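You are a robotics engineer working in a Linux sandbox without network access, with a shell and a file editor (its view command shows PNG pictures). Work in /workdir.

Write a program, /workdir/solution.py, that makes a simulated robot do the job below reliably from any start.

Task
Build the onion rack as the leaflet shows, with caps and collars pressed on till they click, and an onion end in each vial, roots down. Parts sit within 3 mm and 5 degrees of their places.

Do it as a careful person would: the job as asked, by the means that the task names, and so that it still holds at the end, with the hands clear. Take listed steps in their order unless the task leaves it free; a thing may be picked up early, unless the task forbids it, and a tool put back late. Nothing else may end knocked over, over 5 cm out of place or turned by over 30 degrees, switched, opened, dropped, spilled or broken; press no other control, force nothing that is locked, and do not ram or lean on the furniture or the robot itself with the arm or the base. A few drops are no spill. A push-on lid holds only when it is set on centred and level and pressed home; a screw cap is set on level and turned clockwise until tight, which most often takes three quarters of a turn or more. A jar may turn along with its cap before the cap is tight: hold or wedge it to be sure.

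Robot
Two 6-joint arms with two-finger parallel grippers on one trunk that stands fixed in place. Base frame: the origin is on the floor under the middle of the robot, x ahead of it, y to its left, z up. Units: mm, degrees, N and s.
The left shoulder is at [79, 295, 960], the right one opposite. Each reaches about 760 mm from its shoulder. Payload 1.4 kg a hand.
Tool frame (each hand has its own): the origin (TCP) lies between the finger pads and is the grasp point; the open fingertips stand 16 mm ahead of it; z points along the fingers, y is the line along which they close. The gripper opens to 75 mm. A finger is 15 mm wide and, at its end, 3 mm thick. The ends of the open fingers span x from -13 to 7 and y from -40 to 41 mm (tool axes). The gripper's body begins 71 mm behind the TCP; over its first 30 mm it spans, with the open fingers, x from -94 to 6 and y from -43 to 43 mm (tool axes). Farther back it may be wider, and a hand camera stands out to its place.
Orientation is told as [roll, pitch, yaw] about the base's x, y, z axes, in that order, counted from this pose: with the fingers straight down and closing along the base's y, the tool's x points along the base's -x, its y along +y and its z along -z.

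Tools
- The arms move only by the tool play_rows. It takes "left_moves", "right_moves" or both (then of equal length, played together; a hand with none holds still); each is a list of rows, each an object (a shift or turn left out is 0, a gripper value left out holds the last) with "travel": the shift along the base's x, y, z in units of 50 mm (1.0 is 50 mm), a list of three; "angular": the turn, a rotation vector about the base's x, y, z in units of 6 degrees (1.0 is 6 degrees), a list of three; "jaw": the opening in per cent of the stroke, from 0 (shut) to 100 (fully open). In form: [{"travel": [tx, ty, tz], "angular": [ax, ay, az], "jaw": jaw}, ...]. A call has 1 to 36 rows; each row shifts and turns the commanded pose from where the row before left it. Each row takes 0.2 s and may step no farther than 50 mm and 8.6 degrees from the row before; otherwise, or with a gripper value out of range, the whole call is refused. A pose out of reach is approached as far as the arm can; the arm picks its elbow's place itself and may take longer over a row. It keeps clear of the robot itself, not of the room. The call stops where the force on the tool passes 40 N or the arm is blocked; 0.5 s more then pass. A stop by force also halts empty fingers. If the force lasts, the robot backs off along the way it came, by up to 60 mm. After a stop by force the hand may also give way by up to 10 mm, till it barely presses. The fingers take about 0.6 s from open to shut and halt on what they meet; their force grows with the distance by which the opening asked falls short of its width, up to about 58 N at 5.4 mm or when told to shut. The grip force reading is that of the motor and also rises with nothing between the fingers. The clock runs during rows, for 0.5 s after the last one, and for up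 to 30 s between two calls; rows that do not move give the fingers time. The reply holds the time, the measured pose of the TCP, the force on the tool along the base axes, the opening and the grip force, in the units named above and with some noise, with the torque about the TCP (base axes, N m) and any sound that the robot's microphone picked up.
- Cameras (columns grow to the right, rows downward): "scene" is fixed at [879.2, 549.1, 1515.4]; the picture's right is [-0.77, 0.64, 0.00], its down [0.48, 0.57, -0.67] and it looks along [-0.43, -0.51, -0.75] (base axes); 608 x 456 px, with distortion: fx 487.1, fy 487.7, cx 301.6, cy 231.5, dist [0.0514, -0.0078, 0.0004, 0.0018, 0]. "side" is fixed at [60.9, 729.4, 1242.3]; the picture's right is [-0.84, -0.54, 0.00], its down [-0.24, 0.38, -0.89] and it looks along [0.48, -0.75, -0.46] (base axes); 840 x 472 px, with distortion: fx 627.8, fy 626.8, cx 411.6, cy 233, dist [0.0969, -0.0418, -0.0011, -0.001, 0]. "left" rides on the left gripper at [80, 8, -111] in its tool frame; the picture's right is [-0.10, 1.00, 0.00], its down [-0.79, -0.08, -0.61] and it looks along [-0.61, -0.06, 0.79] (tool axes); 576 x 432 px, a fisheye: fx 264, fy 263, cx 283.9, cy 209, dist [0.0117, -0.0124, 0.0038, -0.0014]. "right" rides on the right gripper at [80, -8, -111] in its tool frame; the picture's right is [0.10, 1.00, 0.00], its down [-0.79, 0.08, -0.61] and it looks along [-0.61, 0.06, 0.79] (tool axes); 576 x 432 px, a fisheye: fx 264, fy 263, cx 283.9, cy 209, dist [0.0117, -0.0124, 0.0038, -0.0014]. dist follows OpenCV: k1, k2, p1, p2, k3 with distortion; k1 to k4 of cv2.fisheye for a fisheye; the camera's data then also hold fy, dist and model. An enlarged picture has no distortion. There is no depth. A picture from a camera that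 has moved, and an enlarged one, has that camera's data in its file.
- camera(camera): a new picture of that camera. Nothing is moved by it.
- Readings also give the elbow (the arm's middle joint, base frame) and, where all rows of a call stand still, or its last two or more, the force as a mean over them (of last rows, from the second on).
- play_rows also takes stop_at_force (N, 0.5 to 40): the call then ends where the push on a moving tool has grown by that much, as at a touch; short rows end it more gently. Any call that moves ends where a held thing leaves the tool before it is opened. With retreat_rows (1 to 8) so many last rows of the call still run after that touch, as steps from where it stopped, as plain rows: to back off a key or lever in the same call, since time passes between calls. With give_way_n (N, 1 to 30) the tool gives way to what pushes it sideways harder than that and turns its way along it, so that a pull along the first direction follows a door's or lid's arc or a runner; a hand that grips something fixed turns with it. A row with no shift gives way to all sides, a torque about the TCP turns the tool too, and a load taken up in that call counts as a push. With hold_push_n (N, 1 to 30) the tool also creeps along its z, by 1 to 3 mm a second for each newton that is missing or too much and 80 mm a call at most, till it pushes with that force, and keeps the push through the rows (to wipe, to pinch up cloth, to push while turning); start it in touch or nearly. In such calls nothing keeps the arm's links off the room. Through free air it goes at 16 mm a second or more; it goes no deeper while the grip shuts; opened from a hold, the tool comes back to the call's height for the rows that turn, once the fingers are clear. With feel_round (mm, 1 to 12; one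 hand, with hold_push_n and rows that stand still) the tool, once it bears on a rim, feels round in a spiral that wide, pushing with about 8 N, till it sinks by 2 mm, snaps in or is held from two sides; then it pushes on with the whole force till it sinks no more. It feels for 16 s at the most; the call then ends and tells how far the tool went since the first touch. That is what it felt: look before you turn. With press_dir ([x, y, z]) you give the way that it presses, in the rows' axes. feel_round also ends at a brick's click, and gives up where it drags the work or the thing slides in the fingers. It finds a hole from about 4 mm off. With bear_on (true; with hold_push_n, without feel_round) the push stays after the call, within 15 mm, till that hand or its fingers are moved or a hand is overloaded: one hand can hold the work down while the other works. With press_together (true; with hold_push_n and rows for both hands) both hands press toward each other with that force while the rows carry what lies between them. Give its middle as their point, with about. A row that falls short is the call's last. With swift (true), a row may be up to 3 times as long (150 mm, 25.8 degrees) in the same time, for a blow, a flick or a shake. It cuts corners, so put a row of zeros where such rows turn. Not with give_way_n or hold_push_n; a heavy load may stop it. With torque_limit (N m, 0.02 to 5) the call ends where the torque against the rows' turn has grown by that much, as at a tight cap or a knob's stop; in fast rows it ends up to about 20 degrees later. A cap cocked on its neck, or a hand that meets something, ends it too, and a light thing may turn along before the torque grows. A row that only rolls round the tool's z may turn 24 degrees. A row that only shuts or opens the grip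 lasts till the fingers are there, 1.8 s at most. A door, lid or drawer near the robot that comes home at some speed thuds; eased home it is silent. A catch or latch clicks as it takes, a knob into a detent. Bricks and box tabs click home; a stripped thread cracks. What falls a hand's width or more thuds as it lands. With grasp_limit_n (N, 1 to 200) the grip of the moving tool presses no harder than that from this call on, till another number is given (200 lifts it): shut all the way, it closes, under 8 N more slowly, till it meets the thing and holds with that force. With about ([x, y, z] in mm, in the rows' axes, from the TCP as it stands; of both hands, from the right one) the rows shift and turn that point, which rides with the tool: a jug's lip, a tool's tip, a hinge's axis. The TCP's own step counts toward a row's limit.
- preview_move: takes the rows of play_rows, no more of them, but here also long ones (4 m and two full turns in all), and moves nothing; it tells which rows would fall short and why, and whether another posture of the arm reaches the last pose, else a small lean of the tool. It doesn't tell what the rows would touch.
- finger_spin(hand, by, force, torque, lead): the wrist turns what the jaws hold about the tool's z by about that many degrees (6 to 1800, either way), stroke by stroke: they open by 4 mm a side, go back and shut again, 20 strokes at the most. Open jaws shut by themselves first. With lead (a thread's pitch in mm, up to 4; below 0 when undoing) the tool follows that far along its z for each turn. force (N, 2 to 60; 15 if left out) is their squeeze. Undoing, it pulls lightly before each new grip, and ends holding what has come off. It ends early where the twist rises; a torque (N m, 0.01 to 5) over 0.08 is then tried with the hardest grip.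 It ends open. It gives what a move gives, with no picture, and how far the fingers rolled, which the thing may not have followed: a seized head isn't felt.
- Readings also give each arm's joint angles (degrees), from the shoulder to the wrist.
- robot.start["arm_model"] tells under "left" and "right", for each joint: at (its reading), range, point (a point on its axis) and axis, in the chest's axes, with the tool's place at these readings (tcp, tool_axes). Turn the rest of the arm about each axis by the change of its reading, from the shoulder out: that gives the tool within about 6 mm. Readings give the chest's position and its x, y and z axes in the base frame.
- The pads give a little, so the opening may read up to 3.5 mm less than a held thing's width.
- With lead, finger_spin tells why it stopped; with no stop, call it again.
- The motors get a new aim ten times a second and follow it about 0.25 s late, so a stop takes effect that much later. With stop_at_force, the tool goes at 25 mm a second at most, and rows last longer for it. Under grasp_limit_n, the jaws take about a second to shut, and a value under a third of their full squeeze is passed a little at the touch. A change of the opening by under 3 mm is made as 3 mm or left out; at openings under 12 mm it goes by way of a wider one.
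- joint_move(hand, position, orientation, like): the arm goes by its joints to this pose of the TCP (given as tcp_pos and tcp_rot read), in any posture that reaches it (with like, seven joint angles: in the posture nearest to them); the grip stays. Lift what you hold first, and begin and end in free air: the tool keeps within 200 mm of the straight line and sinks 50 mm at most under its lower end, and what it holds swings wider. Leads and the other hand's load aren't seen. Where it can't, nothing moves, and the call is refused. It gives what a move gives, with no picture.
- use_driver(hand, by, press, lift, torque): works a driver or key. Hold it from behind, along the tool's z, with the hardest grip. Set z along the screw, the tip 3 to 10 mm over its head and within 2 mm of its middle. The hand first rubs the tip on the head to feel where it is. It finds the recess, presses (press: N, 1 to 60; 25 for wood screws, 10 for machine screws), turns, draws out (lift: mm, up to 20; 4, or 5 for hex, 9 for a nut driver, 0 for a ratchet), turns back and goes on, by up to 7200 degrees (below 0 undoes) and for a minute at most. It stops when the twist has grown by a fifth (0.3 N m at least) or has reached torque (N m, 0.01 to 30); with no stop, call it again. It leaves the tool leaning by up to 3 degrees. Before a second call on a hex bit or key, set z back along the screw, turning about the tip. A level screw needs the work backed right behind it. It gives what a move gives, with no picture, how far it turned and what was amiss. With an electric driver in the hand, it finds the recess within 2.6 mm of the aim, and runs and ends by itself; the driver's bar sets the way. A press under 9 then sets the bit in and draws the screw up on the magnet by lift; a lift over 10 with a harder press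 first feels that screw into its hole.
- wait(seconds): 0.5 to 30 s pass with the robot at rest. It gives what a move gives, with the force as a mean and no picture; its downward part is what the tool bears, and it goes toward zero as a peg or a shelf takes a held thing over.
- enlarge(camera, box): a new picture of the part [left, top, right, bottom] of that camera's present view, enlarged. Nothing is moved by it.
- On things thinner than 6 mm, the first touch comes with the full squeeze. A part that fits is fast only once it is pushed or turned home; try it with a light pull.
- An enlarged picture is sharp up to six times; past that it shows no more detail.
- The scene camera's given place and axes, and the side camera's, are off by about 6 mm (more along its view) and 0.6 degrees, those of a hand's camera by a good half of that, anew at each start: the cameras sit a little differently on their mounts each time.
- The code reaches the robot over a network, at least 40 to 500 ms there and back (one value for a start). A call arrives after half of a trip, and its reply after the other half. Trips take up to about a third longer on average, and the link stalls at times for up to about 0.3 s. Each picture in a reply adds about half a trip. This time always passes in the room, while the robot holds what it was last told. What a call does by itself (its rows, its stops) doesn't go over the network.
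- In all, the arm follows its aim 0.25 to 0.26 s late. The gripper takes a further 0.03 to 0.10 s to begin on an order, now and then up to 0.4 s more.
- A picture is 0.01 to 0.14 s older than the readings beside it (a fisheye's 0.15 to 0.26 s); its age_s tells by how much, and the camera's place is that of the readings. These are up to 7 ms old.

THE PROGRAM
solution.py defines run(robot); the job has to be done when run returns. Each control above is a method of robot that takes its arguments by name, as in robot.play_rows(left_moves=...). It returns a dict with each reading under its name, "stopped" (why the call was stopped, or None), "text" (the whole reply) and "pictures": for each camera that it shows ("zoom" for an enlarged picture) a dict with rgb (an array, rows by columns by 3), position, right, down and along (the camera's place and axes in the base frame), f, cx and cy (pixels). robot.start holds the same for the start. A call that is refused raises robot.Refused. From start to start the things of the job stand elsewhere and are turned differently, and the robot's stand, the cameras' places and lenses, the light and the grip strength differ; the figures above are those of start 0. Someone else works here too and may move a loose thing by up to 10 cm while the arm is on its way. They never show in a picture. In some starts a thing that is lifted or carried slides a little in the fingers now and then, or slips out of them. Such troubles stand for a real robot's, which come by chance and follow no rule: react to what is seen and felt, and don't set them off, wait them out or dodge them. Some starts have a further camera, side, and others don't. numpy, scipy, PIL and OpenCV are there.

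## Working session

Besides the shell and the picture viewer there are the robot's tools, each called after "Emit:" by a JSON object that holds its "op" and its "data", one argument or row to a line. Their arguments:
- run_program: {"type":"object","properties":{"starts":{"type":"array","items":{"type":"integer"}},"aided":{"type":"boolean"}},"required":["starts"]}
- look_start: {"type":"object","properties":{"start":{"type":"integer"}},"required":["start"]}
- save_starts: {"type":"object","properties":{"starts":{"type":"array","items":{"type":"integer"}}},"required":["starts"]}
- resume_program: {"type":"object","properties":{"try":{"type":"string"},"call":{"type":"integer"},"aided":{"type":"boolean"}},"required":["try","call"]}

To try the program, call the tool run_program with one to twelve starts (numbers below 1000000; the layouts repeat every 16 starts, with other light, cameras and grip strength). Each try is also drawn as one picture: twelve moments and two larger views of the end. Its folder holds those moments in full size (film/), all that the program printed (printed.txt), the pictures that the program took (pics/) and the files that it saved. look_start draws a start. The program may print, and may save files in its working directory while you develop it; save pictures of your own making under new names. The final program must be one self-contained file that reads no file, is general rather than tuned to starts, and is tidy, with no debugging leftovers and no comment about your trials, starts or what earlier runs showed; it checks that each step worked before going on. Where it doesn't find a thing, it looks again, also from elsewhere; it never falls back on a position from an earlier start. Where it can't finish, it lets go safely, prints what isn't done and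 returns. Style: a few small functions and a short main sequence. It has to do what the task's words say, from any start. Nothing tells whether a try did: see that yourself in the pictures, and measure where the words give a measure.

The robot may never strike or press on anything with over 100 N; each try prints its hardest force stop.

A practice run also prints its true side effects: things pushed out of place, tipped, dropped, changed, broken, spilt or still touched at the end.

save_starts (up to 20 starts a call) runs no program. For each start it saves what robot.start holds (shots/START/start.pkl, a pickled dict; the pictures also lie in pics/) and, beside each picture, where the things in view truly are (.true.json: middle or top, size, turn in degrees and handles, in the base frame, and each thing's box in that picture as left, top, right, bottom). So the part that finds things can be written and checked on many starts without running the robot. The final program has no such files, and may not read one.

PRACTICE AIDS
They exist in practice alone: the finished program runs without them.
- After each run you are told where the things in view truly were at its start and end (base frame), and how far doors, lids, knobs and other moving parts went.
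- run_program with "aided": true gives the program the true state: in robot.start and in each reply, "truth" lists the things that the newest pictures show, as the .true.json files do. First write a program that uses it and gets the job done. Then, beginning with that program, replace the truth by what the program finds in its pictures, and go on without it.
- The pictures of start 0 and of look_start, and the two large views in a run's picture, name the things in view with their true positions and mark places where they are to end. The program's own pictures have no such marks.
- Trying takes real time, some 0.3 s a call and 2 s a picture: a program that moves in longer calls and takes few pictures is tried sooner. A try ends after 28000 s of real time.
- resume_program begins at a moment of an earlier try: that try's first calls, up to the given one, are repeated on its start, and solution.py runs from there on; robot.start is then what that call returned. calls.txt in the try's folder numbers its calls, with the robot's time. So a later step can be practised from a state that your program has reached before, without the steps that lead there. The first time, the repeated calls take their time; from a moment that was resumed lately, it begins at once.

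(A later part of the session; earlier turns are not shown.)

```bash
cd /workdir && cat src/6_plan.py src/7_job.py
```

```text
# ---------------------------------------------------------------- planning grasps and ways

Grip = namedtuple('Grip', 'gap force headings holds')
ROUND, SQUARE, OBLONG = np.arange(0, 360, 10)[:, None], np.arange(0, 360, 10).reshape(4, 9), np.array([[90], [270]])
# Headings in one column are alike by the part's symmetry. A hold is x and z in the part, z in the tool, the part's
# width there and what speaks against it.
GRIPS = {
    'post': Grip(42, 60, SQUARE, [(0, 49, 7, 26, 0), (0, 71, 8, 12, 2)]),
    'rail': Grip(50, 60, OBLONG, [(0, 12, 7, 25, 0), (-56, 12, 7, 25, 1), (56, 12, 7, 25, 1)]),
    'cap': Grip(40, 60, ROUND, [(0, 13, 8, 24, 0), (0, 14, 12, 24, 0.5)]),
    'vial': Grip(46, 30, ROUND, [(0, 84, 8, 32, 0), (0, 70, 8, 32, 0.5)]),
    'collar': Grip(48, 60, ROUND, [(0, 15.5, 8, 34, 0)]),
    'onion': Grip(28, 4, ROUND, [(0, 105, 13, 12, 0), (0, 75, 13, 12, 1)]),
}
PITCHES = np.arange(-120, 121, 5)


def hand_balls(gap):
    """Balls, each (x, y, z, radius) in tool axes, that fill the hand and its camera."""
    balls = [(88, y, -120, 16) for y in (-8, 8)] + [(x, 0, -123, 9) for x in (25, 45, 65)]
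    balls += [(x, y, -72, 19) for x in (-84, -57, -31, -5) for y in (-32, 0, 32)]
    balls += [(-43, 0, z, radius) for z, radius in ((-105, 38), (-140, 38), (-190, 52))]
    for z, back, radius in (14.7, 6.5, 1.3), (8, 13, 1.8), (0, 20, 2.5), (-10, 29, 4), (-22, 40, 7), (-44, 85, 13):
        for x in np.linspace(6.5 - radius, radius - back, 3 + back // 20 if back > 10 else 3):
            balls += [(x, side * (gap / 2 + radius), z, radius) for side in (-1, 1)]
    return np.array(balls, float)


def part_balls(thing):
    """Small balls on a part's corners and rims."""
    points = [outline(hx, hy, radius, z, 14)[0] for hx, hy, radius, *ends in thing.solids for z in ends]
    return np.pad(carry(thing.pose, np.vstack(points)), ((0, 0), (0, 1)))


def room(poses, balls, things):
    """How far each ball, at each pose, is from the table and the things."""
    centres = carry(poses, balls[:, :3])
    distance = centres[..., 2] - TABLE
    for thing in things:
        distance = np.minimum(distance, thing.distance(centres))
    return distance - balls[:, 3]


@lru_cache
def grasps(kind):
    """The tool poses, in a part's axes, that hold it, and what speaks against each; both as [symmetry, grasp]."""
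    grip, poses, costs = GRIPS[kind], [], []
    for x, z, depth, width, cost in grip.holds:
        poses.append(tool_pose([x, 0, z], grip.headings[..., None], PITCHES) @ shift(0, 0, -depth))
        balls = hand_balls(width + 0.5)
        fouled = (Thing(kind, np.eye(4)).distance(carry(poses[-1], balls[:, :3])) < balls[:, 3]).any(-1)
        if kind == 'rail':
            poses[-1][1] = turn('z', 180) @ poses[-1][0]
            fouled[:] = np.abs(PITCHES - 30) > 30
        costs.append(np.where(fouled, np.inf, cost))
    count = len(grip.headings)
    return np.stack(poses, 2).reshape(count, -1, 4, 4), np.stack(costs, 2).reshape(count, -1)


def strain(arm, poses, balls, things, lift):
    """What speaks against tool poses: joints near their limits, a leaning hand and things close by."""
    q, slack = arm.solve(poses)
    slack = np.minimum(slack, arm.solve(raised(poses, lift))[1] + 6)
    costs = np.full(slack.shape, np.inf)
    usable = (slack > 2) & (poses[..., 2, 2] < 0.3)
    free = room(poses[usable], balls, things)
    costs[usable] = (np.where(free.min(-1) > 0.8, 0.5 * np.exp(-np.maximum(free, 0) / 4).sum(-1), np.inf)
                     + 6 * np.exp(-slack[usable] / 6) + ((poses[usable][:, 2, 0] + 0.25) / 0.5) ** 2
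                     + (q[usable][:, 4] / 50) ** 2 + (q[usable][:, 5] / 70) ** 2)
    return costs


def rate(arm, kind, pose, things):
    """The cost of each grasp on a part at a pose."""
    poses, costs = grasps(kind)
    usable = np.isfinite(costs)
    near = [thing for thing in things if thing.distance(pose[None, :3, 3])[0] < 330]
    costs = costs.copy()
    costs[usable] += strain(arm, pose @ poses[usable], hand_balls(GRIPS[kind].gap), near, 30)
    return costs


Move = namedtuple('Move', 'cost arm grasp goal')


def best_move(arms, kind, start, goal, rated):
    """The best arm and grasp to take a part from one pose to another, and the goal turned to suit that grasp.

    rated(arm, pose) gives the costs of the grasps there.
    """
    moves = []
    for arm in arms:
        first, second = rated(arm, start), rated(arm, goal)
        total = first.min(0) + second.min(0)
        k = total.argmin()
        poses = grasps(kind)[0][:, k]
        grasp = poses[first[:, k].argmin()]
        moves.append(Move(total[k], arm, grasp, goal @ poses[second[:, k].argmin()] @ inv(grasp)))
    return min(moves, key=lambda move: move.cost)


def travel(arm, pose, things):
    """Takes the hand, with its load, up, over the things and down to a pose."""
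    balls = hand_balls(max(arm.gap, arm.jaw * FULL_GAP / 100))
    if arm.load:
        balls = np.vstack([balls, part_balls(arm.load)])
    start = arm.true(arm.target)

    def way(height, straight, paces):
        above = [raised(end, max(0, height - end[2, 3])) for end in (start, pose)]
        legs = zip((start, *above), (*above, pose), paces, (True, straight, True))
        return np.clip(np.vstack([arm.route(*leg) for leg in legs]), *LIMITS)

    def shortfall(path):
        poses = arm.true(path)
        free = room(poses, balls, things).min(1)
        wanted = [free[end] + 0.25 * norm(poses[:, :2, 3] - poses[end, :2, 3], axis=1) for end in (0, -1)]
        jump = np.abs(np.diff(path, axis=0)).max()
        return max(0, (np.minimum(np.minimum(*wanted), 20) - free).max() - 1) + 100 * (jump > 8)

    best = (np.inf,)
    for height, straight in product(np.arange(min(start[2, 3], pose[2, 3]), 1080, 20), (False, True)):
        best = min(best, (shortfall(way(height, straight, (8, 8, 8))), height, straight))
        if best[0] == 0:
            break
    path = way(*best[1:], (25, 40, 25))
    if not arm.play([*path, path[-1], path[-1]]):
        raise Trouble(f'the {arm.side} arm was stopped on its way')
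    arm.rest()


# ---------------------------------------------------------------- handling parts

# For each kind in the leaflet's order: its places along the base, its foot's height there, and how far it sinks
# from its first touch.
Seat = namedtuple('Seat', 'places height depth')
SEATS = {
    'post': Seat(SOCKETS, 14, 14),
    'rail': Seat((0,), 72, 22),
    'cap': Seat(SOCKETS, 84, 10),
    'vial': Seat(WELLS, 14, 70),
    'collar': Seat(WELLS, 95, 7),
    'onion': Seat(WELLS, 17, 97),
}


class Bench:
    """The arms, and what is known of the rack so far, the loose parts and the fixtures round them."""

    def __init__(self, robot):
        self.arms = [Arm(robot, side) for side in ('left', 'right')]
        self.rack, self.loose, self.fixtures = [], [], []

    def things(self, *but):
        return [thing for thing in self.rack + self.loose + self.fixtures if thing not in but]

    def place(self, goal):
        """Where a pose that is given in the base's axes lies."""
        return self.rack[0].pose @ goal


def corners(thing):
    return part_balls(thing)[:, :3]


def held(arm):
    """The part in the hand, where it is now."""
    return Thing(arm.load.kind, arm.pose @ arm.load.pose)


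def look_round(arm, things):
    return arm.look(None if things[0].kind == 'rail' else np.vstack([corners(thing) for thing in things]))


def refit(view, things, others, pivot, spread, reach, turns=(0,), least=0.5):
    """Corrects the poses of things, as one body, from a picture, and tells whether they were seen."""
    move, share = align(view, things, pivot, spread, reach, others, turns)
    if share < 0.8:
        moved = [Thing(thing.kind, move @ thing.pose, thing.solids) for thing in things]
        again, better = align(view, moved, move @ pivot, spread, reach, others)
        move, share = (again @ move, better) if better > share else (move, share)
    if share > least:
        for thing in things:
            thing.pose = move @ thing.pose
    return share > least


def pick(bench, arm, part, grasp):
    """Lines the hand up over a loose part, grips it and lifts it."""
    grip = GRIPS[part.kind]
    for other in bench.arms:
        if other is not arm:
            park(other, bench.things())
    yaw = 0.01 if grip.headings is ROUND and tilt_of(part.pose) < 45 else 4
    arm.jaw = 100 * grip.gap / FULL_GAP
    travel(arm, raised(part.pose @ grasp, 45), bench.things())
    for heights, reach in ([22], 12), ([9, 0], 3):
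        if not refit(look_round(arm, [part]), [part], bench.things(part), shift(part.middle),
                     [6, 6, 2, 0.3, 0.3, yaw], reach, least=0.3):
            raise Trouble(f'a {part.kind} is not where it was seen')
        arm.descend(part.pose @ grasp, heights)
    arm.load = Thing(part.kind, inv(arm.pose) @ part.pose)
    arm.play([arm.target] * 6, gap=0, grasp_limit_n=grip.force)
    bench.loose.remove(part)
    arm.glide(raised(arm.pose, 30), 10)
    arm.rest()


def look_at_load(arm, view, others=()):
    """Corrects the load's pose in the hand from a picture. It turns most easily about the line of the grip."""
    tool = view.pose @ inv(arm.mount)
    part = Thing(arm.load.kind, tool @ arm.load.pose)
    pivot = tool @ shift(0, 0, 8) @ turn('x', 90)
    turns = (0,) if part.height < 30 else (-8, -4, 0, 4, 8)
    seen = refit(view, [part], others, pivot, [2, 2, 1.5, 1.5, 1.5, 3], 5, turns, least=0.3)
    arm.load.pose = inv(tool) @ part.pose
    return seen


def sight(bench, arm, goal, reach):
    """Corrects what is known of the load and of the rack from one picture of both."""
    rim = raised(bench.place(goal), SEATS[arm.load.kind].depth)
    view = look_round(arm, [held(arm), Thing('mouth', rim, [(28, 28, 0, -10, 0)])])
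    if not look_at_load(arm, view, bench.rack):
        raise Trouble(f'the {arm.load.kind} is not in the hand as it was gripped')
    if not refit(view, bench.rack, [held(arm)], shift(rim[:3, 3]), [4, 4, 3, 0.5, 0.5, 1], reach):
        raise Trouble('the rack is not where it was seen')


def tool_for(arm, goal, height=0, aside=(0, 0, 0), spin=(0, 0, 0)):
    """The tool's pose that has the load's foot at a height over its goal, moved aside and turned about that foot."""
    return displaced(raised(goal, height), np.r_[aside, spin]) @ inv(arm.load.pose)


def height_over(arm, goal):
    return held(arm).pose[2, 3] - goal[2, 3]


def hook_in(arm, goal, depth, attempt):
    """Dips the foot's leading edge into its hole, draws it against the wall and stands the part up."""
    way = (arm.foot - goal)[:3, 3] * [1, 1, 0]
    if arm.load.kind == 'post':
        diagonals = [goal[:3, :3] @ [a, b, 0] for a in (-1, 1) for b in (-1, 1)]
        way = sorted(diagonals, key=lambda diagonal: -diagonal @ way)[attempt % 3 // 2]
    way = way / norm(way)
    lean = 8 * np.cross(Z, way)
    start = tool_for(arm, goal, depth, -7 * way, lean)
    arm.descend(start, [13, 7])
    arm.rest()
    arm.bear([(start, -2 * Z, 4), (tool_for(arm, goal, depth - 1, spin=lean), 2 * way - 2.5 * Z, 6),
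              (tool_for(arm, goal, depth - 3), 1.5 * way - 2.5 * Z, 5),
              (tool_for(arm, goal, depth - 12), -2 * Z, 4)], arm.load.pose[:3, 3])


def drop_on(arm, goal, depth, attempt):
    """Lowers the load straight onto its chamfered seat."""
    aside = (attempt > 1) * 1.5 * turn('z', 135 * attempt)[:3, 0]
    arm.descend(tool_for(arm, goal, depth, aside), [10, 4.5])
    arm.rest()
    arm.bear([(tool_for(arm, goal, depth - 3, aside), 0 * Z, 3), (tool_for(arm, goal, max(0, depth - 10), aside), -2 * Z, 4)],
             arm.load.pose[:3, 3])


def sink(arm, goal, depth):
    """Lowers a part that has entered its hole, and rocks it about the hole's mouth if it catches."""
    foot = arm.load.pose[:3, 3]
    for rock in 0, 2, 3.5:
        steps, height = [], height_over(arm, goal)
        if rock:
            mouth = shift(goal[:3, 3] + (depth - 6) * Z)
            for angle in np.arange(20) * 40:
                cone = twist(np.r_[0, 0, 0, min(1, angle / 360) * rock * turn('z', angle)[:3, 0]])
                steps.append((mouth @ cone @ inv(mouth) @ tool_for(arm, goal, height - 3), -2.5 * Z, 1))
        elif height > 25:
            steps.append((tool_for(arm, goal, 14), 0 * Z, 10))
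        arm.bear(steps + [(tool_for(arm, goal, 2), -2 * Z, 5)], foot)
        if height_over(arm, goal) < 4.5:
            return True
    return False


def press(arm, goal):
    """Presses the load home, harder and harder until it clicks."""
    foot, pose = arm.load.pose[:3, 3], arm.pose
    for force in 12, 19, 26, 32:
        if arm.clicks or not arm.bear([(pose, -force * Z, 4), (pose, -force * Z, 2)], foot):
            break
    arm.bear([(pose, -2 * Z, 5)], foot)
    return arm.clicks > 0


def release(arm):
    arm.relax()
    arm.play([arm.target] * 2, gap=GRIPS[arm.load.kind].gap)
    arm.load = None
    arm.glide(raised(arm.pose, 35), 10)
    arm.rest()


def insert(bench, arm, goal):
    """Sets the load into its place on the rack and lets go of it."""
    kind = arm.load.kind
    depth = SEATS[kind].depth
    travel(arm, tool_for(arm, bench.place(goal), depth + 18), bench.things())
    arm.clicks = 0
    for attempt in range(6):
        sight(bench, arm, goal, 4 if attempt else 10)
        place = bench.place(goal)
        (hook_in if kind in ('post', 'vial') else drop_on)(arm, place, depth, attempt)
        if height_over(arm, place) < depth - 4 and (press(arm, place) if kind in ('cap', 'collar') else sink(arm, place, depth)):
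            release(arm)
            bench.rack.append(Thing(kind, place))
            return
        arm.relax()
        arm.glide(raised(arm.pose, depth + 17 - height_over(arm, place)), 8)
        arm.rest()
    raise Trouble(f'a {kind} does not go into its place')
```

```bash
cd /workdir/dev && for f in logger.py hooks.py dbg.py says.py track.py fits.py t_plan.py t14.py t17.py exp9.py exp10.py exp11.py load.py; do echo "=== $f"; cat $f; done; cat ../lib_truth.py; ls ../runs
```

```text
=== logger.py
import cv2, pickle as _pk, time as _tm
class Logged:
    """Development wrapper: keeps every call and reply (without pixels)."""
    def __init__(s, robot):
        s._r = robot; s.start = robot.start; s.Refused = robot.Refused; s.n = 0
        s._f = open('log.pkl', 'wb'); s._put('start', {}, robot.start)
    def _put(s, name, kw, r):
        r = dict(r); r['pictures'] = {c: {**{k: v for k, v in p.items() if k != 'rgb'}, 'png': cv2.imencode('.png', p['rgb'])[1]} for c, p in r.get('pictures', {}).items()}
        _pk.dump((s.n, name, kw, r), s._f); s._f.flush()
    def note(s, **kw):
        _pk.dump((s.n, 'note', kw, {}), s._f); s._f.flush()
    def __getattr__(s, name):
        def call(**kw):
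            s.n += 1
            r = getattr(s._r, name)(**kw); s._put(name, kw, r); return r
        return call
=== hooks.py


# ---- development hooks
np.set_printoptions(precision=1, suppress=True, linewidth=200)
KINDS = {'slate base': 'base', 'square post': 'post', 'vial rail': 'rail', 'growing vial': 'vial', 'green onion end': 'onion', 'post cap': 'cap', 'vial collar': 'collar'}
_align = align
_dbg = dict(n=0, robot=None)


def align(view, things, pivot, spread, reach, others=(), turns=(0,)):
    move, share = _align(view, things, pivot, spread, reach, others, turns)
    if _dbg['robot'] is not None and hasattr(view, 'q'):
        _dbg['robot'].note(what='align', pose=view.pose, things=[(t.kind, t.pose, t.solids) for t in things], others=[(t.kind, t.pose, t.solids) for t in others],
                           pivot=pivot, spread=spread, reach=reach, move=move, share=share, pic=view.number, tool=view.tool, gap=view.gap)
    return move, share


_view = Arm.view
def _numbered(self, picture):
    view = _view(self, picture); view.number = self.robot.n; view.tool = view.pose @ inv(self.mount); view.gap = self.gap
    return view
Arm.view = _numbered


def say(*a):
    _dbg['robot'].note(what='say', text=' '.join(str(x) for x in a))


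def true_survey(robot, bench):
    truth = list(robot.start['truth'])
    for a in bench.arms: park(a)
    base = None
    for a in bench.arms:
        base, views = calibrate(a, base)
        robot.note(what='cal', side=a.side, zero=a.zero, flex=a.flex, mount=a.mount, foot=a.foot, base=base)
    b = [t for t in truth if t['name'] == 'slate base'][0]
    B = shift(*b['centre'][:2], 740) @ turn('z', b['yaw'])
    if B[:3, 0] @ base[:3, 0] < 0: B = B @ turn('z', 180)
    W = base @ inv(B)
    if base[1, 0] < 0: base = base @ turn('z', 180)
    bench.rack = [Thing('base', base)]
    for t in truth:
        k = KINDS[t['name']]; P = W @ shift(t['centre']) @ turn('z', t['yaw'])
        if k == 'onion': P = P @ turn('x', -90)
        if k != 'base': bench.loose.append(Thing(k, P @ shift(0, 0, -SHAPES[k][-1][4] / 2)))
    bench.fixtures = [Thing('platform', shift(0, 0, 700), [(165, 440, 0, 0, 150)])]
    _dbg['robot'] = robot


def _traced(name):
    f = globals()[name]
    def g(arm, goal, *a):
        r = f(arm, goal, *a); say(' ', name, a, '->', r, gap_between(goal, held(arm).pose), 'F', arm.reply[arm.side + '_ft_force'], 'gap', arm.gap)
        return r
    globals()[name] = g


for _n in ('hook_in', 'drop_on', 'sink', 'press'):
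    _traced(_n)
_lal = look_at_load
def look_at_load(arm, view, others=()):
    before = arm.load.pose; r = _lal(arm, view, others); say('  load', r, gap_between(before, arm.load.pose)); return r
=== dbg.py
"""Offline helpers."""
import sys; sys.path[:0]=['/workdir','/workdir/dev']
from lib import *
from load import load
from mont import mont
np.set_printoptions(precision=2,suppress=True,linewidth=170)
def draw(view,things,others=(),col=(255,0,0),img=None,s=1):
    if img is None:
        img=cv2.resize(view.rgb,None,fx=s,fy=s,interpolation=cv2.INTER_CUBIC)
    pts,_,_=visible_edges(view,things,others)
    for u,v in (view.project(pts)+.5)*s-.5:
        cv2.circle(img,(int(round(u)),int(round(v))),0 if s*view.focal[0]<500 else 1,col,-1)
    return img
class Fake:
    def __init__(s,start): s.start=start
def tpose(t,h):
    return shift(np.array(t['centre'])-[0,0,h/2])@turn('z',t.get('turn',0))
def survey_of(key):
    """views with calibrated poses, base, arms, truth moved into the program's world"""
    L=load(key); st=L[0][3]; arms={s:Arm(Fake(st),s) for s in('left','right')}; views=[]; truth=[]
    pics={'left':[],'right':[]}
    for n,name,kw,r in L:
        for t in r.get('truth',[]):
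            if not any(t['name']==s['name'] and t['centre']==s['centre'] for s in truth): truth.append(t)
        if name=="play_rows":
            a=arms["left" if "left_moves" in kw else "right"]; a.reply=r; m=a.joints(a.reading); a.q=np.clip(a.q,m-PLAY,m+PLAY)
        if name=="camera": r["pictures"][kw["camera"]]["state"]=(arms[kw["camera"]].reply,arms[kw["camera"]].q)
        if name=='camera': pics[kw['camera']].append(r['pictures'][kw['camera']])
        if name=='note' and kw.get('what')=='cal':
            a=arms[kw['side']]; a.zero,a.flex,a.mount,a.foot=kw['zero'],kw['flex'],kw['mount'],kw['foot']; base=kw['base']
            for p in pics[kw['side']]:
                a.reply,a.q=p["state"]; v=a.view(p); v.side=a.side; views.append(v)
    b=[t for t in truth if t['name']=='slate base'][0]
    B=shift(*b['centre'][:2],740)@turn('z',b['yaw'])
    if B[:3,0]@base[:3,0]<0: B=B@turn('z',180)
    W=base@inv(B)
    kinds={'slate base':'base','square post':'post','vial rail':'rail','growing vial':'vial','green onion end':'onion','post cap':'cap','vial collar':'collar'}
    things=[]
    for t in truth:
        k=kinds[t['name']]; h=SHAPES[k][-1][4]
        P=W@shift(t['centre'])@turn('z',t['yaw'])
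        if k=='onion': P=P@turn('x',-90)
        things.append(Thing(k,P@shift(0,0,-h/2)))
    return views,base,arms,things
def trace(key,side,first=0,last=10**9):
    """commanded (accumulated) and read joint angles per call"""
    L=load(key,pixels=False); a=Arm(Fake({**L[0][3],'pictures':load_start_pics(key)}),side); aim=a.reading; out=[]
    for n,name,kw,r in L[1:]:
        if name=='play_rows' and side+'_moves' in kw:
            path=[]
            for row in kw[side+'_moves']:
                aim=displaced(aim,np.r_[np.array(row.get('travel',[0,0,0]))*50,np.array(row.get('angular',[0,0,0]))*6]); path.append(a.joints(aim))
            a.reply=r
            if first<=n<=last: out.append((n,np.array(path),a.joints(a.reading),r,kw))
            if r['stopped']: aim=a.reading
        elif name=='note' and first<=n<=last: out.append((n,None,None,None,kw))
    return out
def load_start_pics(key):
    import pickle,load as _l
    r=pickle.load(open(_l.rundir(key)+'/log.pkl','rb'))[3]
    return {c:{**p,'rgb':cv2.imdecode(p['png'],1)} for c,p in r['pictures'].items()}
=== says.py
import sys; sys.path.insert(0,'/workdir/dev')
from load import load
lo,hi=(int(sys.argv[2]),int(sys.argv[3])) if len(sys.argv)>3 else (0,10**9)
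for n,name,kw,r in load(sys.argv[1],pixels=False):
    if not lo<=n<=hi: continue
    if name=='note' and kw.get('what')=='say': print(n,kw['text'])
    if name=='note' and kw.get('what')=='align' and '-a' in sys.argv: print('   ',kw['pic'],'align',[t[0] for t in kw['things']][:2],'%.2f'%kw['share'])
    if name!='note' and (r.get('stopped') or 'short by' in r.get('text','')): print(n,name,'STOP',r.get('stopped'),[l for l in r['text'].split('\n') if 'short' in l])
=== track.py
"""track.py RUN lo hi word: the true place of the named thing nearest the working hand, call by call"""
import sys,numpy as np
from load import load
lo,hi,word=int(sys.argv[2]),int(sys.argv[3]),sys.argv[4]; side='left'
for n,name,kw,r in load(sys.argv[1],False):
    if name=='play_rows': side='left' if 'left_moves' in kw else 'right'; tcp=r[side+'_tcp_pos']
    if not lo<=n<=hi: continue
    if name=='note' and kw.get('what')=='say': print('     ',kw['text'][:140])
    if name=='note': continue
    T=sorted([t for t in r.get('truth',[]) if word in t['name']],key=lambda t:np.linalg.norm(np.subtract(t['centre'],tcp)))
    t=T and (T[0]['centre'],T[0]['yaw'],T[0]['tilt'])
    if name=='play_rows': print(n,len(kw[side+'_moves']),tcp,r[side+'_tcp_rot'],'gap',r[side+'_finger_gap'],t,r.get('heard',''),r['stopped'] or '')
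    else: print(n,name,t)
=== fits.py
"""fits.py run first last [cols scale]: draws the fits (blue before, red after) in the pictures of those calls"""
from dbg import *
L=load(sys.argv[1]); lo,hi=int(sys.argv[2]),int(sys.argv[3]); pics={}; ims={}
for n,name,kw,r in L:
    if not lo<=n<=hi: continue
    if name in('camera','enlarge'):
        pics[n]=list(r['pictures'].values())[0]; ims[n]=pics[n]['rgb'].copy(); cv2.putText(ims[n],str(n),(4,20),0,.7,(255,0,255),2); line=0
    if name=='note' and kw.get('what')=='align' and kw['pic'] in pics:
        v=View(pics[kw['pic']]); v.pose=kw['pose']
        for piece in hand_pieces(kw['gap']): v.cover(carry(kw['tool'],piece))
        oth=[Thing(*t) for t in kw['others']]
        try:
            if '-b' in sys.argv: draw(v,[Thing(*t) for t in kw['things']],oth,(0,80,255),ims[kw['pic']])
            draw(v,[Thing(k,kw['move']@p,s) for k,p,s in kw['things']],oth,(255,0,0),ims[kw['pic']])
        except Exception as e: print(e)
        line+=1; cv2.putText(ims[kw['pic']],'%s %.2f'%(kw['things'][0][0],kw['share']),(4,20+22*line),0,.7,(255,0,255),2)
a=[x for x in sys.argv[4:] if x[0]!='-']
mont(list(ims.values()),'/tmp/m1.png',int(a[0]) if a else 4,float(a[1]) if len(a)>1 else .8)
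=== t_plan.py
from dbg import *
import pickle,time,os
from lib_truth import truth
kinds={'slate base':'base','square post':'post','vial rail':'rail','growing vial':'vial','green onion end':'onion','post cap':'cap','vial collar':'collar'}
def scene(i):
    os.chdir('/workdir'); T=truth(i); st=pickle.load(open(f'shots/{i}/start.pkl','rb')); things=[]
    for t in T:
        k=kinds[t['name']]; P=shift(t['centre'])@turn('z',t['yaw'])
        if k=='onion': P=P@turn('x',-90)
        things.append(Thing(k,P@shift(0,0,-SHAPES[k][-1][4]/2)))
    return [Arm(Fake(st),s) for s in('left','right')],things
def describe(p): return '%d/%d'%(np.degrees(np.arctan2(-p[0,1],p[1,1])),np.degrees(np.arctan2(p[2,0],-p[2,2]))*-1)
if __name__=='__main__':
  for i in range(16):
    arms,things=scene(i); base=[t for t in things if t.kind=='base'][0]; B=base.pose
    if B[1,0]<0: B=B@turn('z',180)
    things.append(Thing('x',shift(0,0,700),[(165,440,0,0,150)]))
    out=[]; t0=time.time()
    for kind,xs,z in(('post',SOCKETS,14),('rail',[0],72),('cap',SOCKETS,84),('vial',WELLS,14),('collar',WELLS,95),('onion',WELLS,42)):
        parts=[t for t in things if t.kind==kind]; parts.sort(key=lambda t:t.middle[1]); out.append('|'+kind)
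        for p,x in zip(parts,xs):
            oth=[t for t in things if t is not p]; G=B@shift(x,0,z)
            m=best_move(arms,kind,p.pose,G,lambda a,P:rate(a,kind,P,oth))
            out.append('%s%.1f(%s>%s)'%(m.arm.side[0],m.cost,describe(p.pose@m.grasp),describe(m.goal@m.grasp)) if np.isfinite(m.cost) else 'X[%s]'%','.join('%d'%np.isfinite(rate(a,kind,P,oth)).any() for P in(p.pose,G) for a in arms))
            p.pose=G
    print(i,*out,'%.1fs'%(time.time()-t0))
=== t14.py
from dbg import *
import time
exec(open('find.py').read())
keys=['006_start0','006_start4']+['007_start%d'%i for i in range(16,24)]+['015_start24']
ims=[]
for key in sys.argv[1:] or keys:
    views,base,arms,things=survey_of(key); t0=time.time()
    leaf,m=find_leaflet(views); known=[Thing('base',base),leaf]
    table=find_table(views,known); print(key,table.rims.min(0)[:2],table.rims.max(0)[1],'leaflet',leaf.pose[:2,3],'%.0f %.1f %.1fs'%(yaw_of(leaf.pose),m,time.time()-t0))
    for kind,n in(('rail',1),('post',2),('cap',2),('collar',4),('onion',4),('vial',4)):
        t0=time.time(); out=[]; C=candidates(views,kind,known,table)[:n+2]
        for m,P in C:
            t=Thing(kind,P); sh=confirm(views,t,known); T=min([s for s in things if s.kind==kind],key=lambda s:norm(s.middle-t.middle)); e=norm(T.middle-t.middle)
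            ang=np.degrees(np.arccos(np.clip(T.pose[:3,2]@t.pose[:3,2],-1,1))) if kind=='onion' else wrap(yaw_of(T.pose)-yaw_of(t.pose),90)*(kind in('rail','post'))
            out.append('%.2f/%.2f:'%(m,sh)+('%.0f,%.0f'%(e,ang) if e<25 else str(t.middle.astype(int)[:2])))
            if len(out)<=n: known.append(t)
        print('  ',kind,*out,'%.0fs'%(time.time()-t0))
    G=grid((150,950),(-720,600),2.5,TABLE); st=[]
    for v in views:
        px=v.project(G); c=sample(v.rgb.astype(np.float32),px); c[~v.shows(px)]=np.nan; c[norm(G-v.eye,axis=2)>650]=np.nan; st.append(c)
    import warnings; warnings.simplefilter('ignore')
    m=np.nan_to_num(np.nanmedian(st,axis=0)).astype(np.uint8)
    for t in known+[table]:
        for p in t.rims: cv2.circle(m,(int((p[1]+720)/2.5),int((p[0]-150)/2.5)),0,(255,0,0))
    ims.append(m[::-1,::-1].copy()); mont(ims,'/tmp/m2.png',3,1)
    if len(sys.argv)==2: mont([draw(v,known) for v in views],'/tmp/m1.png',6,.55)
=== t17.py
from dbg import *
import time
def fit(view,part,tool,others,angles):
    pivot=tool@shift(0,0,8)@turn('x',90); out=[]
    for angle in angles:
        P=pivot@turn('z',angle)@inv(pivot)@part.pose
        for spread,reach in ([2.5,2.5,1.5,1,1,2],6),([2,2,1,1,1,1.5],2):
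            move,share=align(view,[Thing(part.kind,P)],pivot,spread,reach,others); P=move@P
        out.append((share,angle,P))
    return out
for key in sys.argv[1:]:
    L=load(key); pics={n:(list(r['pictures'].values())[0],r.get('truth',[])) for n,name,kw,r in L if name in('camera','enlarge')}; done=set()
    for n,name,kw,r in L:
        if name=='note' and kw.get('what')=='align' and kw['pic'] not in done and abs(kw['pivot'][2,2])<.5 and kw['things'][0][0] in('rail','vial'):
            done.add(kw['pic']); p,T=pics[kw['pic']]; v=View(p); v.pose=kw['pose']
            for piece in hand_pieces(kw['gap']): v.cover(carry(kw['tool'],piece))
            part=Thing(*kw['things'][0]); T=sorted([t for t in T if t['name'].endswith(part.kind)],key=lambda t:norm(t['centre']-part.middle))
            if kw['gap']<5: continue
            t0=time.time(); out=fit(v,part,kw['tool'],[Thing(*t) for t in kw['others']],range(-36,13,6) if part.kind=='rail' else range(-16,17,4))
            b=max(out,key=lambda o:o[0]); print(key[-2:],kw['pic'],part.kind,'true',T[0]['tilt'],'got %.0f'%tilt_of(b[2]),' '.join('%.0f:%d'%(tilt_of(o[2]),100*o[0]) for o in out),'%.1fs'%(time.time()-t0))
=== exp9.py


def run(robot):
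    robot=Logged(robot); bench=Bench(robot); true_survey(robot,bench)
    a=bench.arms[1]; on=[t for t in bench.loose if t.kind=='onion']
    for h,p,z in((0,25,830),(50,45,830)):
        P=viewpoint(a,on[1].middle,h,p,z); travel(a,P,bench.things()); v=a.look(np.vstack([corners(t) for t in on[:3]])); refit(v,on,[],shift(on[1].middle),[5,5,2,.3,.3,3],10)
    for kind,seat in SEATS.items():
        if kind=='onion': break
        for x in seat.places:
            G=bench.place(shift(x,0,seat.height)); opts=[]
            for part in [t for t in bench.loose if t.kind==kind]:
                oth=bench.things(part); opts.append((best_move(bench.arms,kind,part.pose,G,lambda a,P:rate(a,kind,P,oth)),part))
            if not opts: continue
            m,part=min(opts,key=lambda o:o[0].cost); a=m.arm
            say(kind,x,a.side,'cost %.1f pitch %.0f'%(m.cost,180-tilt_of(m.goal@m.grasp)),m.grasp[:3,3])
            if not np.isfinite(m.cost): continue
            try:
                pick(bench,a,part,m.grasp); say('  gap',a.gap,'load',gap_between(inv(m.grasp),a.load.pose))
                insert(bench,a,inv(bench.rack[0].pose)@m.goal)
                look_round(a,bench.rack[-1:])
            except Trouble as e:
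                say('TROUBLE',e); print(e); a.look()
                if a.load or kind in('post','rail'): return
    for a in bench.arms: park(a,bench.things())
=== exp10.py


def run(robot):
    global FRICTION, PLAY
    robot=Logged(robot); _dbg['robot']=robot; a=Arm(robot,'left'); rng=np.random.default_rng(0); F0=FRICTION.copy(); P0=PLAY.copy()
    P=tool_pose([520,120,900],-20,30); a.glide(P,straight=False)
    FRICTION=F0*0; PLAY=P0*0; A=np.array([.25,.8,.45,.35,.4,.4])
    for name,amp,end,n,rep in [('a',2,.6,6,1),('b',3,.7,8,1),('c',1.6,.7,4,2),('d',2,.5,10,1),('e',4,1,8,1)]:
        E=[]
        for k in range(10):
            T=shift(rng.uniform(-4,4,3))@P; q=a.solve(T)[0]
            sh=np.repeat(np.linspace(amp,end,n)*(-1)**np.arange(n),rep)
            a.play([*(q+s*A for s in sh),q,q]); E.append(np.r_[q-a.q,gap_between(T,a.pose)[:3]])
        E=np.array(E); say(name,'mean',np.round(E.mean(0),2).tolist(),'sd',np.round(E.std(0),2).tolist())
    FRICTION=F0; PLAY=P0; E=[]
    for k in range(10):
        T=shift(rng.uniform(-4,4,3))@P; a.glide(T,10); E.append(np.r_[a.target-a.q,gap_between(T,a.pose)[:3]])
    E=np.array(E); say('ff','mean',np.round(E.mean(0),2).tolist(),'sd',np.round(E.std(0),2).tolist())
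=== exp11.py


def run(robot):
    robot=Logged(robot); bench=Bench(robot); true_survey(robot,bench)
    rail=[t for t in bench.loose if t.kind=='rail'][0]
    if rail.pose[1,0]<0: rail.pose=rail.pose@turn('z',180)
    home=rail.pose.copy(); a=bench.arms[1]
    def true():
        T=[t for t in a.reply.get('truth',[]) if 'rail' in t['name']]
        return T and (T[0]['centre'],T[0]['yaw'],T[0]['tilt'])
    for pitch,dx,deep,force in [(20,0,11.5,60),(30,0,11.5,60),(40,0,11.5,60),(30,3,11.5,60),(30,-3,11.5,60),(30,0,11.5,20),(40,0,11.5,20),(30,0,8,60),(45,0,11.5,60),(20,0,14,60),(30,0,14,60),(40,0,14,60),(40,3,11.5,60),(40,-3,11.5,60)]:
        # lowest corner of the fingertip 'deep' under the top, the finger's width at the rim centred on the hole
        p=np.radians(pitch); near=-deep*np.tan(p); up=deep-13*np.sin(p)
        far=13*np.cos(p)+up*np.tan(np.radians(41-pitch)) if up>0 else deep/np.tan(p)
        G=shift(0,0,12)@turn('z',-90)@shift(dx-(near+far)/2,0,-deep)@tool_pose([0,0,0],0,pitch)@shift(-6.5,0,-16)
        if a.solve(rail.pose@G)[1]<1: say('skip',pitch); continue
        a.jaw=100*50/75
        travel(a,raised(rail.pose@G,45),bench.things())
        for heights,reach in([22],12),([9,0],3):
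            refit(a.look(),[rail],bench.things(rail),shift(rail.middle),[6,6,2,.3,.3,4],reach,least=.3)
            a.descend(rail.pose@G,heights)
        t0=true(); e0=gap_between(rail.pose@G,a.pose); load=inv(a.pose)@rail.pose
        a.play([a.target]*6,gap=0,grasp_limit_n=force); t1=true(); g1=a.gap
        P=a.pose; ok=a.glide(raised(P,30),10); a.rest(); g2=a.gap
        if ok:
            a.glide(displaced(raised(P,40),[-10,10,0,0,0,3]),20); a.glide(raised(P,30),20); a.rest()
        v=a.look(); part=Thing('rail',a.pose@load); before=part.pose
        seen=refit(v,[part],[],a.pose@shift(0,0,8)@turn('x',90),[3,3,2,2,2,5],8,range(-16,17,4),.3)
        say(pitch,dx,deep,force,'err',e0[:3],'gaps',g1,g2,a.gap,'ok',ok,'inhand',seen,gap_between(before,part.pose),'\n      ',t0,t1,true())
        if a.gap>5:
            load=inv(a.pose)@part.pose; a.descend(home@inv(load),[10,2]); rail.pose=home.copy()
        a.play([a.target]*2,gap=50); a.glide(raised(a.pose,40),10); a.rest()
        refit(a.look(),[rail],bench.things(rail),shift(rail.middle),[10,10,4,2,2,4],25,(-6,-3,0,3,6),least=.3)
=== load.py
import cv2, pickle, glob, os, numpy as np
from PIL import Image
def rundir(k):
    return sorted(glob.glob(f'/workdir/runs/{k}*'))[0] if isinstance(k,str) else sorted(glob.glob(f'/workdir/runs/{k:03d}_*'))[0]
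def load(k, pixels=True):
    d=rundir(k); out=[]; cnt={}
    with open(d+'/log.pkl','rb') as f:
        while True:
            try: n,name,kw,r=pickle.load(f)
            except EOFError: break
            if pixels:
                for c,p in r.get('pictures',{}).items():
                    if 'png' in p: p['rgb']=cv2.imdecode(p['png'],1)
                    else:
                        k=cnt.get(c,0); cnt[c]=k+1
                        p['rgb']=np.array(Image.open(sorted(glob.glob(f'{d}/pics/*_{c}.png'))[k]).convert('RGB'))
            out.append((n,name,kw,r))
    return out
import json,glob,pickle
def truth(i):
    seen=[]
    for f in sorted(glob.glob(f'shots/{i}/pics/*.true.json')):
        for t in json.load(open(f))['things']:
            if not any(t['name']==s['name'] and t['centre']==s['centre'] for s in seen): seen.append(t)
    return sorted(seen,key=lambda t:(t['name'],t['centre'][1]))
002_start0
003_start0
004_start0
004_start4
005_start0
006_start0
006_start4
007_start16
007_start17
007_start18
007_start19
007_start20
007_start21
007_start22
007_start23
008_start20
009_start22
010_start22
011_start22
012_start17
012_start22
013_start17
013_start19
013_start22
013_start24
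014_start17
014_start24
015_start17
015_start19
015_start22
015_start24
016_start17
016_start18
016_start19
016_start20
```

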